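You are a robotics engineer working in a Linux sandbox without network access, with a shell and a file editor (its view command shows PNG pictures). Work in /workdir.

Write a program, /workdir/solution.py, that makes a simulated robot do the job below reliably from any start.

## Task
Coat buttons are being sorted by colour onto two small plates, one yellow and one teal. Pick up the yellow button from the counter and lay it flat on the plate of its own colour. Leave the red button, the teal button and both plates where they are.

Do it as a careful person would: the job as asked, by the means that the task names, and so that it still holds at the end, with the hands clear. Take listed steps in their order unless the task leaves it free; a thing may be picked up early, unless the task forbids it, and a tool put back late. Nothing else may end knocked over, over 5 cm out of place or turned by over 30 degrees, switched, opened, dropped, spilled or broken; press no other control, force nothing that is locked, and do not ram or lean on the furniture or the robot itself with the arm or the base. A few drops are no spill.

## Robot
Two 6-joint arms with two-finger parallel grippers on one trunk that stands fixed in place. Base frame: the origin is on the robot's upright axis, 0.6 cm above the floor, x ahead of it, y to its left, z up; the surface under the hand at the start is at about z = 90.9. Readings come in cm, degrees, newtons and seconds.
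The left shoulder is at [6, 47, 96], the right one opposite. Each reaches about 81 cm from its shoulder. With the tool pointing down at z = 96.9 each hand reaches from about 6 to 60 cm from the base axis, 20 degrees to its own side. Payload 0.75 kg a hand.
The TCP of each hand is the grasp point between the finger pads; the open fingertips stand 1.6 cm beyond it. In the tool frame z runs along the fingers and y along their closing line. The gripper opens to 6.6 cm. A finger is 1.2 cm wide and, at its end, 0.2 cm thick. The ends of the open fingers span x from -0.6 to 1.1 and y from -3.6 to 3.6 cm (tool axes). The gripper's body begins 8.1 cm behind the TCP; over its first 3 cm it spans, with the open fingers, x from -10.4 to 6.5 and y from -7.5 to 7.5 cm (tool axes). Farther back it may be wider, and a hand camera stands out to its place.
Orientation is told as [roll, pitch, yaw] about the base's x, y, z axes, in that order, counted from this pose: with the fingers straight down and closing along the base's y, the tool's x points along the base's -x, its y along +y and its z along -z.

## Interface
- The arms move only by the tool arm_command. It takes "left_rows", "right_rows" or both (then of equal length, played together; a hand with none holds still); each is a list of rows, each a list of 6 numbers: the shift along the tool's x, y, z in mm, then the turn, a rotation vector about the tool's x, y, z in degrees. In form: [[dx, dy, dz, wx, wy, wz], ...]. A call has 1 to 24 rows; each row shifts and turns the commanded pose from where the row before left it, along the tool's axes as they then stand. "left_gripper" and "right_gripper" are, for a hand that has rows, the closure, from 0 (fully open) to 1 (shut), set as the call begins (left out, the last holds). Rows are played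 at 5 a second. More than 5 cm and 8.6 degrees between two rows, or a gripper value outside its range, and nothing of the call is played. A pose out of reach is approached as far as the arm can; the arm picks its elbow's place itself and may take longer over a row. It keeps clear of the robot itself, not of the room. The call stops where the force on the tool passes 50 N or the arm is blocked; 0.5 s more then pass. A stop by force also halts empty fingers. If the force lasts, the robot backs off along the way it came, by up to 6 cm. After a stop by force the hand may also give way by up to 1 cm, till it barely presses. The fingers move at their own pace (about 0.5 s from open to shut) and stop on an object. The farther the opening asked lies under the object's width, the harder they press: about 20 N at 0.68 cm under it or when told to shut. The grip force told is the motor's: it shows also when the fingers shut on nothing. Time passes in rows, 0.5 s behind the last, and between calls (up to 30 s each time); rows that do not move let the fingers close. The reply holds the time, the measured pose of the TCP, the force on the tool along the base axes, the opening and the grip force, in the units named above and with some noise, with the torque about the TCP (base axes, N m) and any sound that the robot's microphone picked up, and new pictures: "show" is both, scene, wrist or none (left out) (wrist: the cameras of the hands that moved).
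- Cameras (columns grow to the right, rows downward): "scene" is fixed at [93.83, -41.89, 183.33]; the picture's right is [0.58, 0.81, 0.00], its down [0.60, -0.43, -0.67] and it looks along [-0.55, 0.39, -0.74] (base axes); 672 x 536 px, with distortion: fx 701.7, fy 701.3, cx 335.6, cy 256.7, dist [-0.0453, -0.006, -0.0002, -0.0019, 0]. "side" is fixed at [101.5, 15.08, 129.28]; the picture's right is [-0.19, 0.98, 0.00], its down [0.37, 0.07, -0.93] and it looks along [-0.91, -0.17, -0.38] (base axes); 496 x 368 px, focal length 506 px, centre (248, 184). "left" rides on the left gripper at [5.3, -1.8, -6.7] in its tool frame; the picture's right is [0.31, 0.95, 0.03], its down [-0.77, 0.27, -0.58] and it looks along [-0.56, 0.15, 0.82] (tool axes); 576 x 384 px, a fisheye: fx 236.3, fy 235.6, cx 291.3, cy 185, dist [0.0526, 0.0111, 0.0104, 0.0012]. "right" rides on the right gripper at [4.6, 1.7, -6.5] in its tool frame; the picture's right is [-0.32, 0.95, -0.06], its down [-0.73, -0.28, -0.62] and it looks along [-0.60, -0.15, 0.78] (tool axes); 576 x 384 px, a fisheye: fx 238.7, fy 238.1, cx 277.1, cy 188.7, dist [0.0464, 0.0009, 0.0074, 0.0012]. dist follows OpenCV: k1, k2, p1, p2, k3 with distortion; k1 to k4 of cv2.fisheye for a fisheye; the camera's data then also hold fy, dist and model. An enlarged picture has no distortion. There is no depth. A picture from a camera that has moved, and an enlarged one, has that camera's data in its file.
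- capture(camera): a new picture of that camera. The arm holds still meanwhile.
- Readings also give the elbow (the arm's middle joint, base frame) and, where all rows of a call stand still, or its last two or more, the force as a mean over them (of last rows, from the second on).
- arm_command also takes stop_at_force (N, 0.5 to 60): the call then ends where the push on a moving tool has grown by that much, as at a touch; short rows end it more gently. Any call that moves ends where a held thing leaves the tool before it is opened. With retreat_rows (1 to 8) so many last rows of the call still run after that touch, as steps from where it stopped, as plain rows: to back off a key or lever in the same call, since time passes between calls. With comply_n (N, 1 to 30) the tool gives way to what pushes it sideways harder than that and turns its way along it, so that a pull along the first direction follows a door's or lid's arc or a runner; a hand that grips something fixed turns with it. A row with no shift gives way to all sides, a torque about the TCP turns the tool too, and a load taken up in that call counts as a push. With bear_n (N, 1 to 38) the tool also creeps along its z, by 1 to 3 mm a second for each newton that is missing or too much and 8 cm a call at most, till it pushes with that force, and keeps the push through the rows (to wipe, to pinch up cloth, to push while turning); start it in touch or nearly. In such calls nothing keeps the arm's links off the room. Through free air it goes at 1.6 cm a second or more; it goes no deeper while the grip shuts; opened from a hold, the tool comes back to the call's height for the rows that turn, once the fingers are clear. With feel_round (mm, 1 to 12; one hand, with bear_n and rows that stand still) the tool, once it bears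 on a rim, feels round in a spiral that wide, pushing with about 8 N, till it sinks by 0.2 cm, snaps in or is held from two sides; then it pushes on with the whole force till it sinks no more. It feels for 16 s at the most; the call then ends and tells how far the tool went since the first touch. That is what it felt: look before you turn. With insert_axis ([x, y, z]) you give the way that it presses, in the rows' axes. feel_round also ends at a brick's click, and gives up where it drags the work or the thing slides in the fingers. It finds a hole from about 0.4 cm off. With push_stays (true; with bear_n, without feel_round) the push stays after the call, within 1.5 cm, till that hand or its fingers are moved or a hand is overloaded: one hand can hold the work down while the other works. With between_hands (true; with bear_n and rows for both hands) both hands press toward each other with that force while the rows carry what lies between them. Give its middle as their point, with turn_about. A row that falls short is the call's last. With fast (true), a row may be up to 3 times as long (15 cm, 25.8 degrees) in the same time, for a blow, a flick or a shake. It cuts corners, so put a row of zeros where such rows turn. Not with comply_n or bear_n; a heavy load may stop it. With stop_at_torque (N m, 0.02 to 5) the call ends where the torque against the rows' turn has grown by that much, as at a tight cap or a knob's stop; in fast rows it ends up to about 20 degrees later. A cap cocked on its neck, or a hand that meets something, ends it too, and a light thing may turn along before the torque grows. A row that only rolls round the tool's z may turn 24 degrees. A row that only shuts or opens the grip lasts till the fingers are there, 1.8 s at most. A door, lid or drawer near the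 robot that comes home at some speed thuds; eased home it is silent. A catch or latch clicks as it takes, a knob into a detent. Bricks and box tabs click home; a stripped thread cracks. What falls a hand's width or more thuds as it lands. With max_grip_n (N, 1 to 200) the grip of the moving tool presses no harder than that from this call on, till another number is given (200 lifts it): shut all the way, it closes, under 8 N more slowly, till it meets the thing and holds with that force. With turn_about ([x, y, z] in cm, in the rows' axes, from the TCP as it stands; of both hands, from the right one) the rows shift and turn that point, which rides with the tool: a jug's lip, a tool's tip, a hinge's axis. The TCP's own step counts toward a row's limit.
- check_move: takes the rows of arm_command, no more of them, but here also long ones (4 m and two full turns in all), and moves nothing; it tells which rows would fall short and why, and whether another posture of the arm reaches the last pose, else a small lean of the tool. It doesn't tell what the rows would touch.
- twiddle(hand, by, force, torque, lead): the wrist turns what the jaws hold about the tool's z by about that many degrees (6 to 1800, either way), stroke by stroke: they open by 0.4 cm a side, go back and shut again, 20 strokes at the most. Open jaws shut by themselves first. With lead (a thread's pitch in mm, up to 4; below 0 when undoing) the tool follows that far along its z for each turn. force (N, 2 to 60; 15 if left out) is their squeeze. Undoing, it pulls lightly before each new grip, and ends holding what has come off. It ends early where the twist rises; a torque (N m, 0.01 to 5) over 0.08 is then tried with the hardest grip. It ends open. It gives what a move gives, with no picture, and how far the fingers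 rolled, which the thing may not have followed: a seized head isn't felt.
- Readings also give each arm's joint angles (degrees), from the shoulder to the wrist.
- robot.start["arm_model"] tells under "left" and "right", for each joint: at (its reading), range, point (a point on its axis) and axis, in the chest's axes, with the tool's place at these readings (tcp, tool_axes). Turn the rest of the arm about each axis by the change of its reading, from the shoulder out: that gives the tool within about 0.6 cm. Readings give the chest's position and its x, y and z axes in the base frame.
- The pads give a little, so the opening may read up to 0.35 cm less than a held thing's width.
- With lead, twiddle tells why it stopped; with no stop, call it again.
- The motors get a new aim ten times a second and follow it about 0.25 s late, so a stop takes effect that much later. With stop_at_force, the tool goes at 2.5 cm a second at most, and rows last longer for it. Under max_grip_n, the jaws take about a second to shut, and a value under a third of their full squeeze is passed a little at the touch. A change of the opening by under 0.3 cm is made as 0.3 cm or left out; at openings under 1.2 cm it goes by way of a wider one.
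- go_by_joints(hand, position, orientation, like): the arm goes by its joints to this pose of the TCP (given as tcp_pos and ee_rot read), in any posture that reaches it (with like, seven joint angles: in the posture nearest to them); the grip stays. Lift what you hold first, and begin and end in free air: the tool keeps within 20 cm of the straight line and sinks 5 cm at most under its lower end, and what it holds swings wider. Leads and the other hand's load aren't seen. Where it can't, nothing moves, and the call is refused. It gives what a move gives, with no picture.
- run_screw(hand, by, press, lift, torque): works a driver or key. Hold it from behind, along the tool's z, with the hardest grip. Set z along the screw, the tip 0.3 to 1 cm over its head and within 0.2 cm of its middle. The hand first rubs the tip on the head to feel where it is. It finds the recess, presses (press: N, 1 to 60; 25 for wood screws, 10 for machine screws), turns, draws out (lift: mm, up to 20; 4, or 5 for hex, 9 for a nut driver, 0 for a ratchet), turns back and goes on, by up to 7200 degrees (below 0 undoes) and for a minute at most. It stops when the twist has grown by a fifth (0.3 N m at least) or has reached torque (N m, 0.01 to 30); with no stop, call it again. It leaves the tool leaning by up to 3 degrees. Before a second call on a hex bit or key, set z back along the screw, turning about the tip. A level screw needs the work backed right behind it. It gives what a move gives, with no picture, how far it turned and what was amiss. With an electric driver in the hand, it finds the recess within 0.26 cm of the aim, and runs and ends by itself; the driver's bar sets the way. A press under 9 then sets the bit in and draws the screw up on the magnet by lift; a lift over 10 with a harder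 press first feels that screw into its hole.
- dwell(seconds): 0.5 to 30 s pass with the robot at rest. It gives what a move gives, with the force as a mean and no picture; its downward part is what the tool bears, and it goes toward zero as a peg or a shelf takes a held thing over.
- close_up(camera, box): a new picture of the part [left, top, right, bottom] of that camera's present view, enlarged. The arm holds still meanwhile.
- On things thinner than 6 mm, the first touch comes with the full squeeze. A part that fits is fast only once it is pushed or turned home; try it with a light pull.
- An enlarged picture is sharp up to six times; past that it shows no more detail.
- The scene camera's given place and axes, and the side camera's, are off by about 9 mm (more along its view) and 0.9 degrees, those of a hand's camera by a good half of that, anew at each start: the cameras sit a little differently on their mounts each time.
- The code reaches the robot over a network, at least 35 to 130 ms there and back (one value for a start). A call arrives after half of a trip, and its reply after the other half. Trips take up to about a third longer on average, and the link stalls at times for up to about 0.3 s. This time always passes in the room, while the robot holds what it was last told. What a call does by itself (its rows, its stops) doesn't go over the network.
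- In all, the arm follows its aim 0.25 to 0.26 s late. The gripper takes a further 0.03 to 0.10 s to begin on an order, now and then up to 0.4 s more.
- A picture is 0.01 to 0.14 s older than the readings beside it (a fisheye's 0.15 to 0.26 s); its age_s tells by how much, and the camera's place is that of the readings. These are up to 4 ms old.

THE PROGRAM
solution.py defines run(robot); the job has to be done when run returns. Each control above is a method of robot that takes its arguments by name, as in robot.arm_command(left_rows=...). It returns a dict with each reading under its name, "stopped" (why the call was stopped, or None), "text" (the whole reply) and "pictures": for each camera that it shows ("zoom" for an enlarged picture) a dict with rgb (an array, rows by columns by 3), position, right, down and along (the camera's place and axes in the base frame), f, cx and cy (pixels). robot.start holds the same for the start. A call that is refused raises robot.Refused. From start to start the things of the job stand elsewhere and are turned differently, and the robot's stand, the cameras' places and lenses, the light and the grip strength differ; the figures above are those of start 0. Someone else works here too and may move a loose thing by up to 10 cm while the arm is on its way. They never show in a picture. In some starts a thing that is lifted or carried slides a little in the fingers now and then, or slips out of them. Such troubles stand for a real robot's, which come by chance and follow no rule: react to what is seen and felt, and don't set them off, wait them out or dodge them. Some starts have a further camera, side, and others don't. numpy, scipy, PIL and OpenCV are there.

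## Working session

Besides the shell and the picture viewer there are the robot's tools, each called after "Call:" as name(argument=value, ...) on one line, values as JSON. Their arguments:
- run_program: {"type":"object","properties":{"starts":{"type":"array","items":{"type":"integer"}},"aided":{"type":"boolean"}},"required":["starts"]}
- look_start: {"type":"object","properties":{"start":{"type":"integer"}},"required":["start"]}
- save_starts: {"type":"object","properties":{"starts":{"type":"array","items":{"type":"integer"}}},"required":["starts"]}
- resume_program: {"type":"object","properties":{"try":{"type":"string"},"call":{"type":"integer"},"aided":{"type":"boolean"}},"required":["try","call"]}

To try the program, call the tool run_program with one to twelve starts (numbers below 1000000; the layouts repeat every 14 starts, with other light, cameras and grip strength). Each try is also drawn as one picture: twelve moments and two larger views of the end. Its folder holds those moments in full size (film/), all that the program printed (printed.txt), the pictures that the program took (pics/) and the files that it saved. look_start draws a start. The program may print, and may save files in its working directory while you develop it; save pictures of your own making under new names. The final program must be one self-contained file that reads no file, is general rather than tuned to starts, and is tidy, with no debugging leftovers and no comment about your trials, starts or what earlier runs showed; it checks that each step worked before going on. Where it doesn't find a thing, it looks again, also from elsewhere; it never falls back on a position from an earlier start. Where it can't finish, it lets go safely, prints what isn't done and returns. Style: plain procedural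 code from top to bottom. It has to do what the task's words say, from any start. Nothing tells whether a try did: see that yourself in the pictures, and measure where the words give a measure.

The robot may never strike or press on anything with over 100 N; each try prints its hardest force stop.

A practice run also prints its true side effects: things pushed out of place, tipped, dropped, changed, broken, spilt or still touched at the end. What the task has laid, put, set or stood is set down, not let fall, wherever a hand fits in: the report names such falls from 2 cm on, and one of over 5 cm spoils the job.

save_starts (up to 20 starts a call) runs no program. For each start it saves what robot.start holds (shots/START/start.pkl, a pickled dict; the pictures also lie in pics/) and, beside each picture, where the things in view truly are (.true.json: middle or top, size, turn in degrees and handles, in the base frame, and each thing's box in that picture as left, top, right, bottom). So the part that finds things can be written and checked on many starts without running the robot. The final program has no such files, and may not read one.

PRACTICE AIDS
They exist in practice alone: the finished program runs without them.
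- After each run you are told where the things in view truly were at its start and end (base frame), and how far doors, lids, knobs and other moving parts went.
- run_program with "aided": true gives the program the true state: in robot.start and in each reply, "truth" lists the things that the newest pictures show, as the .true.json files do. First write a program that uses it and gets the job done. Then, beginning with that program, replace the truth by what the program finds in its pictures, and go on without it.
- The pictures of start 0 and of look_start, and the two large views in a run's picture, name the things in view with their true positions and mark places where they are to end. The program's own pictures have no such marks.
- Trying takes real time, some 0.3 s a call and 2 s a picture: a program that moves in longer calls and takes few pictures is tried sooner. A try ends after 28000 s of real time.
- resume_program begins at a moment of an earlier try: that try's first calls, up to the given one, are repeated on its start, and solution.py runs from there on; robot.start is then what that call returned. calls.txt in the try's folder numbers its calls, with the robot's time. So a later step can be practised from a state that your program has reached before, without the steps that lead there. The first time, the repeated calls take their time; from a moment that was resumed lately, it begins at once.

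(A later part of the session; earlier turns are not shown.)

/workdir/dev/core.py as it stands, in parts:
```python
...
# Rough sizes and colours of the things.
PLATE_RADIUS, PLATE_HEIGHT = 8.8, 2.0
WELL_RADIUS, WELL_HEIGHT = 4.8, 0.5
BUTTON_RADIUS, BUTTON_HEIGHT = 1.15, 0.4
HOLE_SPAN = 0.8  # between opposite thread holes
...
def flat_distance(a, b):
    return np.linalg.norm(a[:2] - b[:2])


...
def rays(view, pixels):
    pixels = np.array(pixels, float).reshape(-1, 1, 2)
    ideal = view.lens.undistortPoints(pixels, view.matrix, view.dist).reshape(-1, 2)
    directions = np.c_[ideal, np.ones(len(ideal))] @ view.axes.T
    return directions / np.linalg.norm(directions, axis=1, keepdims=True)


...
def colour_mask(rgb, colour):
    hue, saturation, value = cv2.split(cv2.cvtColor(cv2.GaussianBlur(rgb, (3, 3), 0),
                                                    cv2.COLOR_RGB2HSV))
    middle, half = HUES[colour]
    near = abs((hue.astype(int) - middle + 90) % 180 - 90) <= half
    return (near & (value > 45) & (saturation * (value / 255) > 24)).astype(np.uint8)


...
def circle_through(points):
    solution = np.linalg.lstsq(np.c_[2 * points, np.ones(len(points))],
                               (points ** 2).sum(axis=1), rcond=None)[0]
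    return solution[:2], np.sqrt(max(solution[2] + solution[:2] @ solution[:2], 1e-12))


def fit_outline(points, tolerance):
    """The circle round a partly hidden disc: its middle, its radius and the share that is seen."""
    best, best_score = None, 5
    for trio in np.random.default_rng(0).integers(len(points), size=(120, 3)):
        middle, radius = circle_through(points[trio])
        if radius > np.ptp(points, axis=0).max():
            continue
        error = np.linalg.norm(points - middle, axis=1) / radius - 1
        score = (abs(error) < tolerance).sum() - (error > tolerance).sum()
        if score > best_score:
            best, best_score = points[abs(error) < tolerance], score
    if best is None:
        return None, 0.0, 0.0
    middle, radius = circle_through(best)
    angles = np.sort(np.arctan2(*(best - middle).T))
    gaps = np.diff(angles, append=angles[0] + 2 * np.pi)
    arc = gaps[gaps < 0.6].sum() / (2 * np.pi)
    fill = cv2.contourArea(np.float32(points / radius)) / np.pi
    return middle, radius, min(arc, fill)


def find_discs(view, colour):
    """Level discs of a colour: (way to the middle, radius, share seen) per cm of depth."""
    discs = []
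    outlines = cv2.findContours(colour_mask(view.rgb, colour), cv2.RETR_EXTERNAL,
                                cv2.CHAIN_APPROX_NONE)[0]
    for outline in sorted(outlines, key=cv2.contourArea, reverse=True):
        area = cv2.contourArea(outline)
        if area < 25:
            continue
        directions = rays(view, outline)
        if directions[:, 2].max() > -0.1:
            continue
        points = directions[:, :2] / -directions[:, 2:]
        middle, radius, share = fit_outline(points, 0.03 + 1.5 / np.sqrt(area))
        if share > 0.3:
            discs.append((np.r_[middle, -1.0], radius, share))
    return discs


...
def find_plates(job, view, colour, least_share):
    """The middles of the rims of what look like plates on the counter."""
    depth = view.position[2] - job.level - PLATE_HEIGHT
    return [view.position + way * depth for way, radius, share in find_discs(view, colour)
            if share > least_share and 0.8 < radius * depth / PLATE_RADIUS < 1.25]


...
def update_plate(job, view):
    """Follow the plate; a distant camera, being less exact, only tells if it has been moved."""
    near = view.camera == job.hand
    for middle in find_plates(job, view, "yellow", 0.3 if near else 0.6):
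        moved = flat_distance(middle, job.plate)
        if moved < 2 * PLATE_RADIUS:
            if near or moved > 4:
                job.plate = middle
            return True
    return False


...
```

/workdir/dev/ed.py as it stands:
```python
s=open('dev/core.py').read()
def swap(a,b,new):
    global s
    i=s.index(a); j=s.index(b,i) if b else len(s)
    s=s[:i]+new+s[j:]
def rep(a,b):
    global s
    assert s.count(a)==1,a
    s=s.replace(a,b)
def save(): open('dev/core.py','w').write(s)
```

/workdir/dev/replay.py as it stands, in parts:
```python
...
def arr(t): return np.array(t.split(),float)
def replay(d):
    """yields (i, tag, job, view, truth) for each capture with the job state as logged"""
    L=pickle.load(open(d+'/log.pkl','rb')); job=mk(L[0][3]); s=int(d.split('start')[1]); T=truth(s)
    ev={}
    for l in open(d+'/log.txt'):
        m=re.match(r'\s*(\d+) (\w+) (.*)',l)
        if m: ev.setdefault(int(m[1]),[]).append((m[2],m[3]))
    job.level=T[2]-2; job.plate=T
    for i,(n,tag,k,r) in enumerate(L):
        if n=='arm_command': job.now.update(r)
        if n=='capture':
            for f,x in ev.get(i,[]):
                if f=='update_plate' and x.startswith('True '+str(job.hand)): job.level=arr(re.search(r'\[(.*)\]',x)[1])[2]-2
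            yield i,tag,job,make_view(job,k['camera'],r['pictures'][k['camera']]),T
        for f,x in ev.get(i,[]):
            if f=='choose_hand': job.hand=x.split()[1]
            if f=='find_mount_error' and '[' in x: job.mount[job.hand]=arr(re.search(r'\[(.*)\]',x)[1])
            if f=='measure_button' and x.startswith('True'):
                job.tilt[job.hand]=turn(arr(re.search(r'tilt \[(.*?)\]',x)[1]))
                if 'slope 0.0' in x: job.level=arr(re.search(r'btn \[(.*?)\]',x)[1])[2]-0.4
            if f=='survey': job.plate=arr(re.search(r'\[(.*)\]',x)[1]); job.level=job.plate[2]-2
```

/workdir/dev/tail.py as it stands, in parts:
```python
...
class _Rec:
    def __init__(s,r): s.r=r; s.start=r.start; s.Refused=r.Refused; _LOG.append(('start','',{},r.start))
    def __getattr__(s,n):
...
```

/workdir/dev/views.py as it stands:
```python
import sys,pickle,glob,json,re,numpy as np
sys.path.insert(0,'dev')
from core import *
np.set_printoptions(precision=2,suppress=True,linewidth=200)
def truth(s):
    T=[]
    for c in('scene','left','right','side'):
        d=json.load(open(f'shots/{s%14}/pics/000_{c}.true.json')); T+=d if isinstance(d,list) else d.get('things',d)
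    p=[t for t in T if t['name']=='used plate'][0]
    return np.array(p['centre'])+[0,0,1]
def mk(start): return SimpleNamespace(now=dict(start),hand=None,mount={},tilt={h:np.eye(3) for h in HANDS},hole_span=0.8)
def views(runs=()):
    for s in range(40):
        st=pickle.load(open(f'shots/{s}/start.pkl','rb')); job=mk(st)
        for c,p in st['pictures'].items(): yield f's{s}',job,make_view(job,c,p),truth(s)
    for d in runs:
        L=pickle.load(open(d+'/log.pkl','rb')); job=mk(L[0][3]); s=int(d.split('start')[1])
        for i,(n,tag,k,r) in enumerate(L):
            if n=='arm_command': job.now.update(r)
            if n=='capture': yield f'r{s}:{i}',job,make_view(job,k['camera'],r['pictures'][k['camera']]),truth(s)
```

View /tmp/m.png

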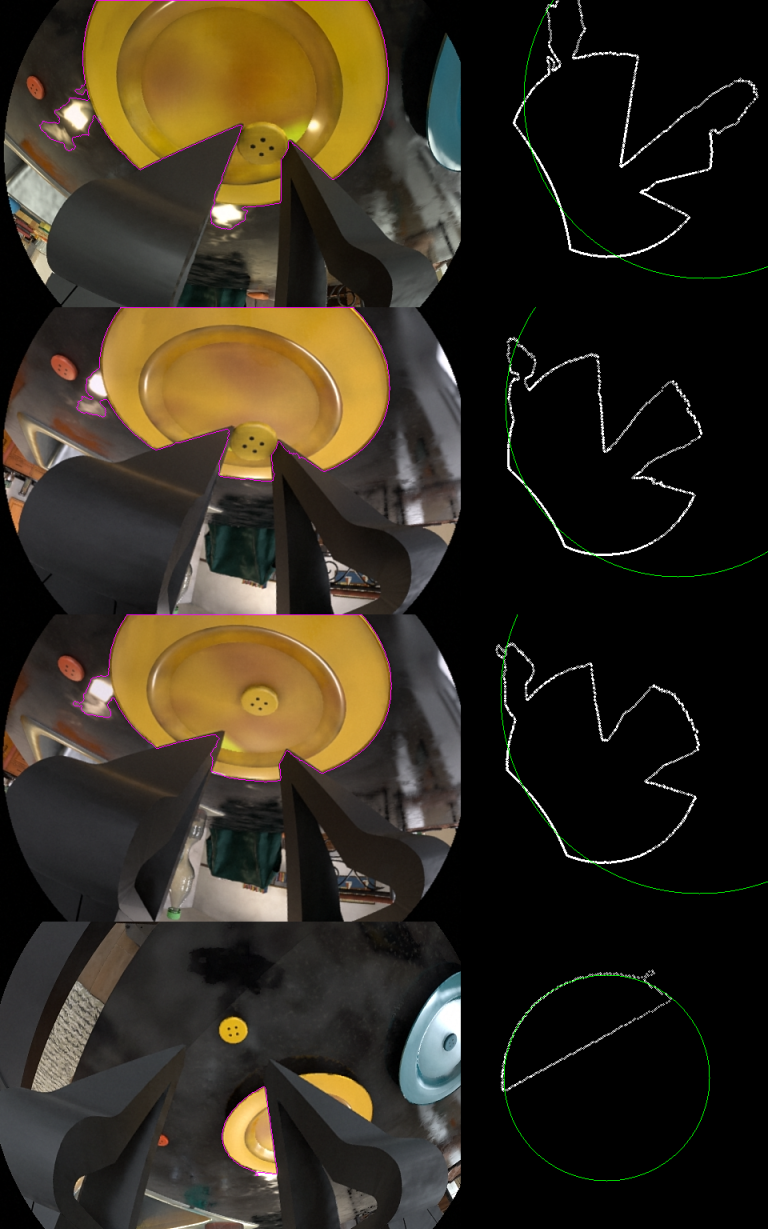

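```bash
cd /workdir && cat > dev/t10.py <<'E'
from replay import *
import core, copy
def make(pen,border,n=120):
    def fit(points,tolerance):
        best,bs=None,5
        for trio in np.random.default_rng(0).integers(len(points),size=(n,3)):
            middle,radius=circle_through(points[trio])
            if radius>np.ptp(points,axis=0).max(): continue
            e=np.linalg.norm(points-middle,axis=1)/radius-1
            s=(abs(e)<tolerance).sum()-pen*(e>tolerance).sum()
            if s>bs: best,bs=points[abs(e)<tolerance],s
        if best is None: return None,0,0
        middle,radius=circle_through(best)
        a=np.sort(np.arctan2(*(best-middle).T)); g=np.diff(a,append=a[0]+2*np.pi)
        return middle,radius,min(g[g<0.6].sum()/2/np.pi,cv2.contourArea(np.float32(points/radius))/np.pi)
    def discs(view):
        out=[]
        for o in sorted(cv2.findContours(colour_mask(view.rgb,'yellow'),cv2.RETR_EXTERNAL,cv2.CHAIN_APPROX_NONE)[0],key=cv2.contourArea,reverse=True)[:4]:
            a=cv2.contourArea(o)
            if a<200: continue
            if border:
                o=o[:,0]; o=o[((o>0)&(o+1<view.rgb.shape[1::-1])).all(axis=1)]
            D=rays(view,o)
            if D[:,2].max()>-0.1: continue
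            m,r,s=fit(D[:,:2]/-D[:,2:],0.03+1.5/np.sqrt(a))
            if s>0.3: out.append((np.r_[m,-1],r,s))
        return out
    return discs
V=[]
for d in sorted(glob.glob('runs/013_*')+glob.glob('runs/009_*')):
    if '47' in d: continue
    for i,tag,job,v,T in replay(d):
        if v.camera==job.hand and 'measure_button' not in tag: V.append((d[-2:]+':%d'%i,v,T,job.level))
print(len(V))
for pen,border,n in((1,0,120),(1,1,120),(.5,1,120),(.3,1,120),(.5,1,300)):
    f=make(pen,border,n); R=[]
    for name,v,T,level in V:
        depth=v.position[2]-level-2; dist=flat_distance(v.position,T); e=[np.nan]*4
        for way,r,s in f(v):
            if 0.8<r*depth/8.8<1.25 and flat_distance(v.position+way*depth,T)<17:
                e=[flat_distance(v.position+way*x,T) for x in(depth,8.8/r,(depth+8.8/r)/2,depth+.35)]; break
        R.append([dist]+e)
    R=np.array(R)
    for lo,hi in((0,11),(11,18),(18,40)):
        X=R[(R[:,0]>=lo)&(R[:,0]<hi)][:,1:]; print(pen,border,n,(lo,hi),len(X),'miss',np.isnan(X[:,0]).sum(),'mean',np.nanmean(X,0),'max',np.nanmax(X,0))
E
python3 dev/t10.py
```

```text
148
1 0 120 (0, 11) 73 miss 4 mean [0.57 0.47 0.5  0.46] max [1.79 1.43 1.59 1.66]
1 0 120 (11, 18) 20 miss 1 mean [0.96 0.7  0.78 0.83] max [2.19 1.63 1.59 1.94]
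1 0 120 (18, 40) 55 miss 20 mean [1.79 1.62 1.65 1.47] max [3.08 4.35 3.3  3.35]
1 1 120 (0, 11) 73 miss 1 mean [0.6  0.49 0.52 0.48] max [1.79 1.44 1.59 1.66]
1 1 120 (11, 18) 20 miss 1 mean [0.96 0.7  0.78 0.82] max [2.19 1.63 1.59 1.94]
1 1 120 (18, 40) 55 miss 20 mean [1.79 1.61 1.65 1.47] max [3.08 4.35 3.3  3.35]
0.5 1 120 (0, 11) 73 miss 1 mean [0.6  0.49 0.53 0.48] max [1.79 1.44 1.59 1.66]
0.5 1 120 (11, 18) 20 miss 1 mean [0.96 0.7  0.78 0.82] max [2.19 1.63 1.59 1.94]
0.5 1 120 (18, 40) 55 miss 20 mean [1.79 1.61 1.65 1.47] max [3.08 4.35 3.3  3.35]
0.3 1 120 (0, 11) 73 miss 0 mean [0.6  0.48 0.52 0.48] max [1.79 1.44 1.59 1.66]
0.3 1 120 (11, 18) 20 miss 1 mean [0.96 0.7  0.78 0.82] max [2.19 1.63 1.59 1.94]
0.3 1 120 (18, 40) 55 miss 20 mean [1.81 1.61 1.66 1.48] max [3.21 4.33 3.2  3.24]
0.5 1 300 (0, 11) 73 miss 1 mean [0.6  0.49 0.53 0.48] max [1.79 1.44 1.59 1.66]
0.5 1 300 (11, 18) 20 miss 1 mean [0.96 0.7  0.78 0.82] max [2.19 1.64 1.6  1.94]
0.5 1 300 (18, 40) 55 miss 20 mean [1.8  1.6  1.65 1.48] max [3.12 4.35 3.3  3.35]
```

```bash
cd /workdir && cat > dev/t11.py <<'E'
from replay import *
for d in sorted(glob.glob('runs/013_*')):
    T=truth(int(d.split('start')[1])); t=open(d+'/log.txt').read()
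    p=arr(re.search(r'survey None \[(.*)\]',t)[1]); b=arr(re.search(r'btn \[(.*?)\]',t)[1])
    print(d,p-T,'hand level err %.2f'%(b[2]-0.4-(T[2]-2)), re.findall(r'touch_down True expected (\S+) got (\S+)',t))
E
python3 dev/t11.py
```

```text
runs/013_start56 [ 0.15 -0.09  0.24] hand level err 0.62 [('91.45', '90.95'), ('91.45', '91.51')]
runs/013_start57 [-1.9   2.09 -1.08] hand level err 0.03 [('92.32', '92.45'), ('92.95', '93.16')]
runs/013_start58 [ 0.75 -0.48  0.54] hand level err -0.43 [('90.51', '90.86'), ('90.94', '90.83'), ('91.33', '91.42')]
runs/013_start59 [ 0.27 -1.57  0.33] hand level err 0.22 [('91.25', '91.14'), ('91.64', '91.72')]
runs/013_start60 [0.72 0.69 0.1 ] hand level err -0.23 [('90.75', '91.11'), ('91.61', '91.58')]
runs/013_start61 [0.08 0.68 0.61] hand level err 0.19 [('90.74', '90.53'), ('91.03', '91.04')]
runs/013_start62 [0.14 0.07 0.36] hand level err 0.10 [('92.28', '92.18'), ('92.38', '92.20'), ('92.70', '92.75')]
runs/013_start63 [ 0.05  0.09 -1.38] hand level err 0.58 [('93.17', '92.76'), ('92.68', '92.71'), ('92.67', '92.74'), ('93.24', '93.22')]
runs/013_start64 [-0.38 -0.15  0.21] hand level err 0.56 [('91.85', '91.49'), ('91.99', '92.06')]
runs/013_start65 [-1.02  0.26  0.21] hand level err 0.29 [('92.88', '92.63'), ('93.13', '92.99')]
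runs/013_start66 [-0.04 -0.53 -0.38] hand level err -0.32 [('90.90', '91.14')]
runs/013_start67 [ 0.01 -0.03  1.28] hand level err 0.12 [('90.65', '90.53'), ('90.54', '90.56'), ('91.06', '90.98')]
```

```bash
cd /workdir && cat > /tmp/e.py <<'E'
import sys; sys.path.insert(0,'dev')
from ed import *
rep("(abs(error) < tolerance).sum() - (error > tolerance).sum()","(abs(error) < tolerance).sum() - 0.3 * (error > tolerance).sum()")
rep('''        area = cv2.contourArea(outline)
        if area < 25:
            continue
        directions = rays(view, outline)
''','''        area = cv2.contourArea(outline)
        inside = ((outline > 0) & (outline + 1 < view.rgb.shape[1::-1])).all(axis=2)
        if area < 25 or inside.sum() < 12:
            continue
        directions = rays(view, outline[inside])
''')
rep('''    depth = view.position[2] - job.level - PLATE_HEIGHT
    return [view''','''    depth = view.position[2] - job.level - EDGE_HEIGHT
    return [view''')
rep('''PLATE_RADIUS, PLATE_HEIGHT = 8.8, 2.0
''','''PLATE_RADIUS, PLATE_HEIGHT = 8.8, 2.0
EDGE_HEIGHT = 1.7  # of the rim's outer edge
''')
rep('''    """Follow the plate; a distant camera, being less exact, only tells if it has been moved."""
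    near = view.camera == job.hand
''','''    """Follow the plate; a distant view, being less exact, only tells if it has been moved."""
    near = view.camera == job.hand and flat_distance(view.position, job.plate) < 19
''')
save()
E
python3 /tmp/e.py; python3 dev/lint.py dev/core.py; cat dev/t5.py; time python3 dev/t5.py 2>&1 | tail -30
```

```text
dups []
unused ['run']
undefined give_up reason
undefined run reason
long [] 802
from views import *
import core
class NeedPark(Exception): pass
def park(job,h): raise NeedPark
core.park=park; E=[]
starts=[(s,pickle.load(open(f'shots/{s}/start.pkl','rb'))) for s in range(40)]+[(int(d.split('start')[1]),pickle.load(open(d+'/log.pkl','rb'))[0][3]) for d in glob.glob('runs/009*')]
for side in(1,0):
  np_=0; E=[]
  for s,st in starts:
    st=dict(st); st['pictures']={c:p for c,p in st['pictures'].items() if side or c!='side'}
    job=mk(st); job.robot=SimpleNamespace(start=st,capture=lambda camera:st)
    try: survey(job); E.append(job.plate-truth(s))
    except NeedPark: np_+=1
  print('side',side,'need park',np_,np.percentile(E,[0,5,50,95,100],axis=0).T)
print([s for s,st in starts if 'side' not in st['pictures']])
for d in sorted(glob.glob('runs/009*'))+sorted(glob.glob('runs/005*'))+['runs/010_start47']:
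    L=pickle.load(open(d+'/log.pkl','rb')); job=mk(L[0][3]); o=''
    for i,(n,tag,k,r) in enumerate(L):
        if n=='arm_command': job.now.update(r)
        if n=='close_up':
            v=make_view(job,k['camera'],r['pictures']['zoom'])
            if 'calibrate' in tag: o+=' %s '%find_mount_error(job,k['camera'],v)
            else: o+='.' if find_holes(v) is None else 'H'
    print(d,o)
side 1 need park 2 [[-3.24 -1.11 -0.07  1.58  2.14]
 [-1.43 -0.74  0.21  1.05  1.61]
 [-1.25 -0.67  0.42  1.41  1.83]]
side 0 need park 20 [[-2.92 -1.41 -0.16  0.85  0.88]
 [-1.75 -1.14 -0.04  1.16  1.31]
 [-1.53 -1.03  0.25  1.83  1.91]]
[]
runs/009_start42 H None  [ 0.56  0.06 -0.12] HHHH
runs/009_start44 H [-0.78  0.88  0.49] H.HHHHHHH
runs/009_start45 H [-0.58  0.25  0.46] HHHH
runs/009_start46 H [-0.31 -0.04 -0.29] HHHH
runs/009_start47 ..........................
runs/009_start50 ....H [ 0.09 -0.06  0.02] HHHH
runs/009_start52 H [-0.5  -0.18  0.05] HHHH
runs/009_start53 H None  [-0.74  0.07  0.44] HHHH
runs/009_start54 H [ 0.    0.04 -0.09] HHHH
runs/009_start55 H None  [-0.25 -0.77  0.49] H.HHHHHHHHH
runs/005_start6 H None  [0.16 0.39 0.06] HHHHH
runs/005_start7 H.H [-0.2   0.83  0.34] HHHH.HHHHH
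runs/005_start9 H [ 0.5  -0.23 -0.83] HHHHHHHHHHH
runs/010_start47 .HH...
real	0m27.108s
user	0m26.682s
sys	0m0.897s
```

```bash
cd /workdir && for s in 58 62 63 67; do echo == $s; grep -E "measure_button|touch_down (True|False)|plan_grip|pick_up|held|set_opening|spot_button" runs/013_start$s/log.txt | cut -c1-180; done
```

```text
== 58
  6 spot_button [39.61 -1.2  91.84] scene
   .  9 set_opening l t9 [ 30.12  16.86 106.45] [0.6, 0.4, -0.1] Fz 1.9 w 2.99 0.1  
   . 16 set_opening l t19 [38.82  0.22 98.61] [0.7, -12.3, -55.3] Fz 3.8 w 3.6 0.1  
 18 measure_button True btn [38.67  0.33 90.87] miss [-0.4   0.47 -8.14] tilt [-0.14  0.92  0.  ] span 0.800 slope 0.0 r 17.3 roll -0.2
 19 plan_grip (np.float64(-55.00642691921404), 4) 
 22 measure_button True btn [38.55  0.32 90.9 ] miss [ 0.01 -0.17 -3.56] tilt [-0.75  1.96 -0.  ] span 0.800 slope 0.0 r 17.6 roll -1.3
 25 measure_button True btn [38.57  0.28 90.91] miss [-0.01  0.14 -3.88] tilt [-0.64  1.85 -0.  ] span 0.800 slope 0.0 r 17.6 roll 0.1
 37 touch_down True expected 90.51 got 90.86
 39 measure_button True btn [38.41  0.44 91.26] miss [-0.12  0.22  0.  ] tilt [-0.62  1.87 -0.  ] span 0.774 slope 0.0 r 17.7 roll 0.2
 43 measure_button True btn [38.39  0.44 91.34] miss [ 0.12 -0.07 -3.53] tilt [-0.54  1.93 -0.  ] span 0.774 slope 0.0 r 17.7 roll 0.1
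 60 touch_down True expected 90.94 got 90.83
 62 measure_button True btn [38.42  0.44 91.23] miss [-0.12  0.17 -0.  ] tilt [-0.71  1.73 -0.  ] span 0.777 slope 0.0 r 17.7 roll 0.2
   . 63 set_opening l t71 [38.31  0.62 90.83] [2.0, -5.4, -55.2] Fz 8.9 w 2.06 33.5  
 65 pick_up True 
 76 touch_down True expected 91.33 got 91.42
   . 77 set_opening l t89 [51.6  11.07 91.41] [1.3, -8.0, -38.4] Fz 9.3 w 3.04 0.0  
 80 spot_button [51.86 11.18 91.83] left
   . 82 set_opening l t94 [50.85 12.13 98.12] [0.0, -10.3, -38.0] Fz -9.1 w 3.55 0.0  
 84 measure_button True btn [51.86 11.24 91.85] miss [ 0.65 -0.61 -6.67] tilt [-0.71  1.73 -0.  ] span 0.777 slope 0.2 r 0.2 roll -1.6
== 62
  6 spot_button [39.21 -3.26 92.96] scene
   .  9 set_opening l t8 [ 25.26  12.19 107.72] [0.6, 0.3, 0.0] Fz 7.5 w 3.01 0.0  
   . 15 set_opening l t18 [38.61 -2.06 99.14] [0.3, -16.9, -56.7] Fz 6.5 w 3.6 0.0  
 17 measure_button True btn [38.17 -2.41 92.7 ] miss [-0.65 -0.03 -6.84] tilt [1.03 0.93 0.  ] span 0.800 slope 0.0 r 12.8 roll 0.1
 18 plan_grip (np.float64(-26.95453805155148), 12) 
 21 measure_button True btn [38.21 -2.52 92.68] miss [ 0.12 -0.2  -3.91] tilt [ 1.   -0.69  0.01] span 0.800 slope 0.0 r 11.3 roll 0.8
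 33 touch_down True expected 92.28 got 92.18
 35 measure_button False 
 39 measure_button False 
 39 pick_up False 
 42 spot_button [35.21  5.06 92.68] left
   . 44 set_opening l t47 [34.31  6.31 99.56] [0.0, -3.3, -55.0] Fz 5.7 w 3.6 0.2  
 46 measure_button True btn [35.46  5.59 92.91] miss [ 0.89 -0.36 -7.05] tilt [ 0.82 -0.35  0.01] span 0.800 slope 0.0 r 13.7 roll 0.8
 47 plan_grip (np.float64(-54.59358963383251), 4) 
 50 measure_button True btn [35.55  5.57 92.78] miss [ 0.04 -0.12 -3.72] tilt [ 1.06 -0.57  0.01] span 0.800 slope 0.0 r 13.7 roll 0.1
 60 touch_down True expected 92.38 got 92.20
 62 measure_button True btn [35.6   5.54 92.6 ] miss [ 0.05 -0.   -0.  ] tilt [ 0.87 -0.61  0.01] span 0.809 slope 0.0 r 13.6 roll 0.1
   . 63 set_opening l t65 [35.32  5.84 92.2 ] [-1.0, -4.0, -54.7] Fz 1.6 w 2.2 22.0  
 65 pick_up True 
 77 touch_down True expected 92.70 got 92.75
   . 78 set_opening l t84 [49.36  2.64 92.75] [-1.4, -18.6, -45.1] Fz 2.9 w 2.99 0.1  
 81 spot_button [49.55  2.34 93.2 ] left
   . 83 set_opening l t89 [48.48  3.48 99.22] [0.3, -22.2, -46.0] Fz -5.6 w 3.58 0.1  
 85 measure_button True btn [49.59  2.33 93.16] miss [ 0.93 -0.96 -6.47] tilt [ 0.87 -0.61  0.01] span 0.809 slope 0.5 r 0.6 roll 1.3
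== 63
  6 spot_button [34.78 12.77 91.52] scene
   .  9 set_opening l t9 [ 27.86  20.49 110.4 ] [0.5, 0.5, -0.1] Fz 1.2 w 3.0 0.1  
   . 15 set_opening l t18 [33.74 13.88 97.95] [0.3, -2.9, -50.2] Fz 4.1 w 3.6 0.1  
 17 measure_button True btn [33.71 13.66 93.48] miss [-0.31  0.13 -4.87] tilt [ 3.04 -5.41  0.  ] span 0.800 slope 0.0 r 16.4 roll 6.4
 18 plan_grip (np.float64(-50.29931317823715), 3) 
 21 measure_button True btn [33.81 13.59 93.57] miss [-0.03 -0.2  -3.84] tilt [ 2.89 -5.27  0.  ] span 0.800 slope 0.0 r 14.2 roll -0.1
 30 touch_down True expected 93.17 got 92.76
 32 measure_button True btn [34.02 13.33 93.16] miss [ 0.31 -0.29 -0.  ] tilt [ 2.65 -5.14  0.01] span 0.838 slope 0.0 r 14.0 roll -0.9
 36 measure_button True btn [34.03 13.36 93.08] miss [ 0.13 -0.18 -3.66] tilt [ 2.88 -5.43  0.01] span 0.838 slope 0.0 r 14.0 roll 0.5
 43 touch_down True expected 92.68 got 92.71
 45 measure_button True btn [34.04 13.34 93.11] miss [ 0.25 -0.18  0.  ] tilt [ 2.64 -5.1   0.01] span 0.840 slope 0.0 r 14.0 roll -0.2
 49 measure_button True btn [34.05 13.35 93.07] miss [-0.06  0.07 -3.69] tilt [ 2.76 -5.48  0.01] span 0.840 slope 0.0 r 14.0 roll 0.4
 57 touch_down True expected 92.67 got 92.74
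 59 measure_button True btn [34.03 13.34 93.14] miss [-0.06 -0.05  0.  ] tilt [ 2.72 -5.21  0.01] span 0.837 slope 0.0 r 14.0 roll -0.1
   . 60 set_opening l t61 [33.81 13.74 92.74] [-5.8, -2.2, -49.5] Fz -0.2 w 2.25 23.1  
 62 pick_up True 
 76 touch_down True expected 93.24 got 93.22
   . 77 set_opening l t84 [49.37 13.24 93.24] [-6.3, -2.3, -36.9] Fz 5.1 w 2.96 0.1  
 80 spot_button [49.83 13.17 93.74] left
   . 82 set_opening l t90 [ 48.55  13.97 100.08] [0.1, -5.3, -37.8] Fz -7.1 w 3.55 0.1  
 84 measure_button True btn [49.9  13.17 93.39] miss [ 0.99 -0.54 -7.09] tilt [ 2.72 -5.21  0.01] span 0.837 slope 1.0 r 0.2 roll 5.4
== 67
  6 spot_button [35.56  9.28 92.28] scene
   .  9 set_opening l t9 [ 29.33  18.18 109.07] [0.5, 0.5, 0.0] Fz -2.6 w 3.0 0.1  
   . 15 set_opening l t19 [34.73 10.68 98.82] [0.1, -2.8, -51.9] Fz 3.3 w 3.6 0.0  
 17 measure_button True btn [36.8   8.93 91.12] miss [ 1.79 -1.4  -8.1 ] tilt [-2.14  0.89  0.  ] span 0.800 slope 0.0 r 12.5 roll -1.9
 18 plan_grip (np.float64(-51.027076745503194), 3) 
 21 measure_button True btn [36.83  9.03 91.05] miss [-0.07  0.17 -3.97] tilt [-1.34  1.    0.01] span 0.800 slope 0.0 r 12.5 roll 0.5
 29 touch_down True expected 90.65 got 90.53
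 31 measure_button True btn [36.88  9.   90.93] miss [ 0.1  -0.03 -0.  ] tilt [-1.53  0.69  0.  ] span 0.811 slope 0.0 r 12.5 roll 0.6
   . 32 set_opening l t34 [36.45  9.43 90.54] [2.1, -2.4, -50.9] Fz 2.6 w 2.16 21.9  
 33 pick_up True 
   . 36 travel      l t38 [40.59  9.26 93.93] [1.7, -6.3, -48.0] Fz -0.2 w 0.0 17.2 stopped in row 6 (left hand): the held thing left the tool; the commanded pose is now the measur
   . 37 set_opening l t40 [40.67  9.3  93.95] [1.9, -6.3, -48.0] Fz 3.6 w 3.0 0.0  
 40 spot_button [39.8   6.2  90.93] left
   . 42 set_opening l t46 [38.81  7.36 98.03] [-0.2, -3.6, -50.3] Fz 1.8 w 3.6 0.1  
 44 measure_button True btn [39.82  6.23 90.91] miss [ 0.73 -0.78 -7.53] tilt [-0.79  0.98  0.01] span 0.811 slope 0.0 r 10.5 roll -1.5
 45 plan_grip (np.float64(-20.317002172224996), 3) 
 48 measure_button True btn [39.79  6.09 90.94] miss [-0.11 -0.1  -3.67] tilt [-1.73  0.92  0.  ] span 0.811 slope 0.0 r 10.8 roll -0.8
 57 touch_down True expected 90.54 got 90.56
 59 measure_button True btn [39.77  6.1  90.96] miss [-0.02  0.04 -0.  ] tilt [-1.41  0.75  0.  ] span 0.805 slope 0.0 r 10.8 roll 1.4
   . 60 set_opening l t64 [39.35  6.19 90.57] [3.0, -4.3, -20.7] Fz 4.3 w 2.16 21.9  
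 62 pick_up True 
 74 touch_down True expected 91.06 got 90.98
   . 75 set_opening l t84 [50.49  7.45 90.99] [1.7, -11.1, -42.1] Fz -4.9 w 3.03 0.1  
 78 spot_button [50.72  7.23 91.56] left
   . 80 set_opening l t90 [49.89  8.26 97.89] [0.3, -14.8, -41.7] Fz 3.9 w 3.63 0.1  
 82 measure_button True btn [50.85  7.14 91.27] miss [ 0.67 -0.85 -7.02] tilt [-1.41  0.75  0.  ] span 0.805 slope 1.4 r 0.2 roll -1.3
```

```bash
cd /workdir && sed -n '/^ 25 measure/,/^ 62 measure/p' runs/013_start58/log.txt | cut -c1-120; sed -n '/^ 21 measure/,/^ 45 measure/p' runs/013_start63/log.txt | cut -c1-120
```

```text
 25 measure_button True btn [38.57  0.28 90.91] miss [-0.01  0.14 -3.88] tilt [-0.64  1.85 -0.  ] span 0.800 slope 0.0 r
   . 26 settle      l t25 [38.32  0.63 91.26] [2.1, -4.8, -55.3] Fz -1.0 w 3.6 0.0  
   . 27 settle      l t26 [38.18  0.83 91.3 ] [2.1, -4.4, -55.3] Fz -3.7 w 3.6 0.0  
   . 28 settle      l t28 [38.51  0.46 92.09] [2.2, -6.4, -55.3] Fz 4.1 w 3.6 0.0  
   . 29 settle      l t29 [38.37  0.69 92.07] [2.1, -5.7, -55.3] Fz 2.4 w 3.6 0.0  
   . 30 settle      l t31 [38.32  0.77 91.62] [2.1, -5.1, -55.3] Fz -0.1 w 3.6 0.0  
   . 31 touch_down  l t32 [38.3   0.67 91.27] [2.1, -5.0, -55.3] Fz -0.3 w 3.6 0.1  
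   . 32 touch_down  l t34 [38.41  0.53 91.16] [2.1, -5.4, -55.3] Fz 6.0 w 3.6 0.2  
   . 33 touch_down  l t35 [38.24  0.74 90.84] [2.2, -4.4, -55.3] Fz -4.3 w 3.6 0.1  
   . 34 touch_down  l t37 [38.28  0.68 90.83] [2.2, -4.5, -55.4] Fz 8.1 w 3.6 0.1  
   . 35 touch_down  l t38 [38.29  0.67 90.83] [2.2, -4.7, -55.5] Fz 17.6 w 3.59 0.0  
   . 36 touch_down  l t40 [38.3   0.67 90.82] [2.2, -4.7, -55.6] Fz 4.5 w 3.6 0.0  
   . 37 touch_down  l t41 [38.27  0.59 90.86] [2.1, -4.7, -55.6] Fz -1.5 w 3.6 0.0  
 37 touch_down True expected 90.51 got 90.86
 39 measure_button True btn [38.41  0.44 91.26] miss [-0.12  0.22  0.  ] tilt [-0.62  1.87 -0.  ] span 0.774 slope 0.0 r
   . 40 straddle_button l t43 [38.26  0.61 92.68] [2.1, -6.2, -55.6] Fz -1.0 w 3.6 0.0  
   . 41 travel      l t44 [38.01  0.87 94.46] [2.0, -8.0, -55.2] Fz 6.1 w 3.6 0.1  
 43 measure_button True btn [38.39  0.44 91.34] miss [ 0.12 -0.07 -3.53] tilt [-0.54  1.93 -0.  ] span 0.774 slope 0.0 r
   . 44 settle      l t46 [38.09  0.78 92.51] [1.9, -6.6, -55.2] Fz 0.7 w 3.6 0.0  
   . 45 settle      l t47 [38.15  0.75 92.01] [2.0, -6.0, -55.2] Fz -4.9 w 3.6 0.0  
   . 46 touch_down  l t49 [38.16  0.77 91.67] [2.1, -5.7, -55.2] Fz -5.0 w 3.6 0.0  
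   . 47 touch_down  l t50 [38.09  0.76 91.34] [2.0, -5.3, -55.2] Fz -4.6 w 3.6 0.1  
   . 48 touch_down  l t52 [38.13  0.71 91.34] [2.0, -5.5, -55.2] Fz 6.4 w 3.6 0.0  
   . 49 touch_down  l t53 [38.03  0.94 90.87] [2.1, -4.4, -55.2] Fz -4.8 w 3.6 0.0  
   . 50 touch_down  l t54 [38.15  0.8  90.84] [2.1, -4.8, -55.2] Fz 5.4 w 3.6 0.0  
   . 51 touch_down  l t56 [38.17  0.77 90.84] [2.1, -4.9, -55.2] Fz 10.6 w 3.6 0.0  
   . 52 touch_down  l t57 [38.15  0.78 91.02] [2.1, -4.8, -55.2] Fz -6.5 w 3.6 0.1  
   . 53 touch_down  l t59 [38.22  0.71 90.82] [2.0, -5.1, -55.2] Fz -1.3 w 3.6 0.0  
   . 54 touch_down  l t60 [38.22  0.7  90.82] [2.0, -5.1, -55.2] Fz 9.0 w 3.6 0.1  
   . 55 touch_down  l t62 [38.23  0.71 90.81] [2.0, -5.0, -55.2] Fz 3.4 w 3.6 0.1  
   . 56 touch_down  l t63 [38.22  0.71 91.01] [2.0, -4.9, -55.2] Fz -6.6 w 3.6 0.0  
   . 57 touch_down  l t64 [38.29  0.64 90.83] [2.0, -5.2, -55.2] Fz 11.1 w 3.6 0.1  
   . 58 touch_down  l t66 [38.29  0.65 90.82] [2.0, -5.0, -55.2] Fz 1.8 w 3.6 0.0  
   . 59 touch_down  l t67 [38.3   0.63 90.82] [2.0, -5.1, -55.2] Fz 19.4 w 3.6 0.0  
   . 60 touch_down  l t69 [38.28  0.65 90.83] [2.0, -5.0, -55.2] Fz 5.5 w 3.6 0.0  
 60 touch_down True expected 90.94 got 90.83
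 62 measure_button True btn [38.42  0.44 91.23] miss [-0.12  0.17 -0.  ] tilt [-0.71  1.73 -0.  ] span 0.777 slope 0.0 r
 21 measure_button True btn [33.81 13.59 93.57] miss [-0.03 -0.2  -3.84] tilt [ 2.89 -5.27  0.  ] span 0.800 slope 0.0 r
   . 22 settle      l t22 [33.41 13.88 94.54] [-6.3, -4.2, -49.7] Fz 5.5 w 3.6 0.0  
   . 23 touch_down  l t23 [33.42 13.92 94.07] [-6.3, -3.5, -49.8] Fz 3.8 w 3.6 0.1  
   . 24 touch_down  l t25 [33.47 13.86 93.68] [-6.5, -3.2, -49.8] Fz 4.4 w 3.6 0.1  
   . 25 touch_down  l t26 [33.42 13.94 93.33] [-6.5, -2.6, -49.8] Fz 3.9 w 3.6 0.0  
   . 26 touch_down  l t27 [33.41 13.95 93.02] [-6.5, -2.1, -49.6] Fz 4.3 w 3.6 0.1  
   . 27 touch_down  l t29 [33.4  13.95 92.76] [-6.5, -1.9, -49.6] Fz 1.0 w 3.6 0.4  
   . 28 touch_down  l t30 [33.4  13.95 92.76] [-6.5, -1.9, -49.6] Fz 5.5 w 3.61 0.3  
   . 29 touch_down  l t32 [33.41 13.94 92.76] [-6.5, -1.9, -49.6] Fz 11.9 w 3.6 0.0  
   . 30 touch_down  l t33 [33.41 13.96 92.76] [-6.5, -1.9, -49.7] Fz -2.9 w 3.58 0.0  
 30 touch_down True expected 93.17 got 92.76
 32 measure_button True btn [34.02 13.33 93.16] miss [ 0.31 -0.29 -0.  ] tilt [ 2.65 -5.14  0.01] span 0.838 slope 0.0 r
   . 33 straddle_button l t34 [33.53 14.02 94.65] [-6.4, -4.2, -49.7] Fz -2.0 w 3.6 0.0  
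   . 34 travel      l t36 [33.61 13.89 96.34] [-5.6, -6.7, -49.3] Fz -7.6 w 3.6 0.1  
 36 measure_button True btn [34.03 13.36 93.08] miss [ 0.13 -0.18 -3.66] tilt [ 2.88 -5.43  0.01] span 0.838 slope 0.0 r
   . 37 settle      l t37 [33.71 13.67 93.81] [-5.8, -4.1, -49.2] Fz 7.3 w 3.6 0.1  
   . 38 touch_down  l t39 [33.66 13.7  93.41] [-5.8, -3.5, -49.2] Fz 2.4 w 3.6 0.0  
   . 39 touch_down  l t40 [33.66 13.7  93.1 ] [-5.8, -3.1, -49.2] Fz 3.5 w 3.6 0.0  
   . 40 touch_down  l t42 [33.66 13.73 92.73] [-5.8, -2.6, -49.2] Fz -2.5 w 3.6 0.0  
   . 41 touch_down  l t43 [33.65 13.74 92.73] [-5.8, -2.6, -49.2] Fz 3.8 w 3.59 0.0  
   . 42 touch_down  l t44 [33.66 13.74 92.73] [-5.7, -2.6, -49.2] Fz 7.0 w 3.6 0.1  
   . 43 touch_down  l t46 [33.5  13.86 92.71] [-5.8, -2.0, -49.2] Fz -5.9 w 3.6 0.0  
 43 touch_down True expected 92.68 got 92.71
 45 measure_button True btn [34.04 13.34 93.11] miss [ 0.25 -0.18  0.  ] tilt [ 2.64 -5.1   0.01] span 0.840 slope 0.0 r
```

```bash
cd /workdir && sed 's/s.start=r.start; s.Refused/s.start=dict(r.start,pictures={c:p for c,p in r.start["pictures"].items() if c!="side"}); s.Refused/' dev/tail.py > dev/tail_noside.py && diff dev/tail.py dev/tail_noside.py | head -5; cat dev/core.py dev/tail_noside.py > solution.py && python3 -c "import solution"
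```

```text
9c9
<     def __init__(s,r): s.r=r; s.start=r.start; s.Refused=r.Refused; _LOG.append(('start','',{},r.start))
---
>     def __init__(s,r): s.r=r; s.start=dict(r.start,pictures={c:p for c,p in r.start["pictures"].items() if c!="side"}); s.Refused=r.Refused; _LOG.append(('start','',{},r.start))
```

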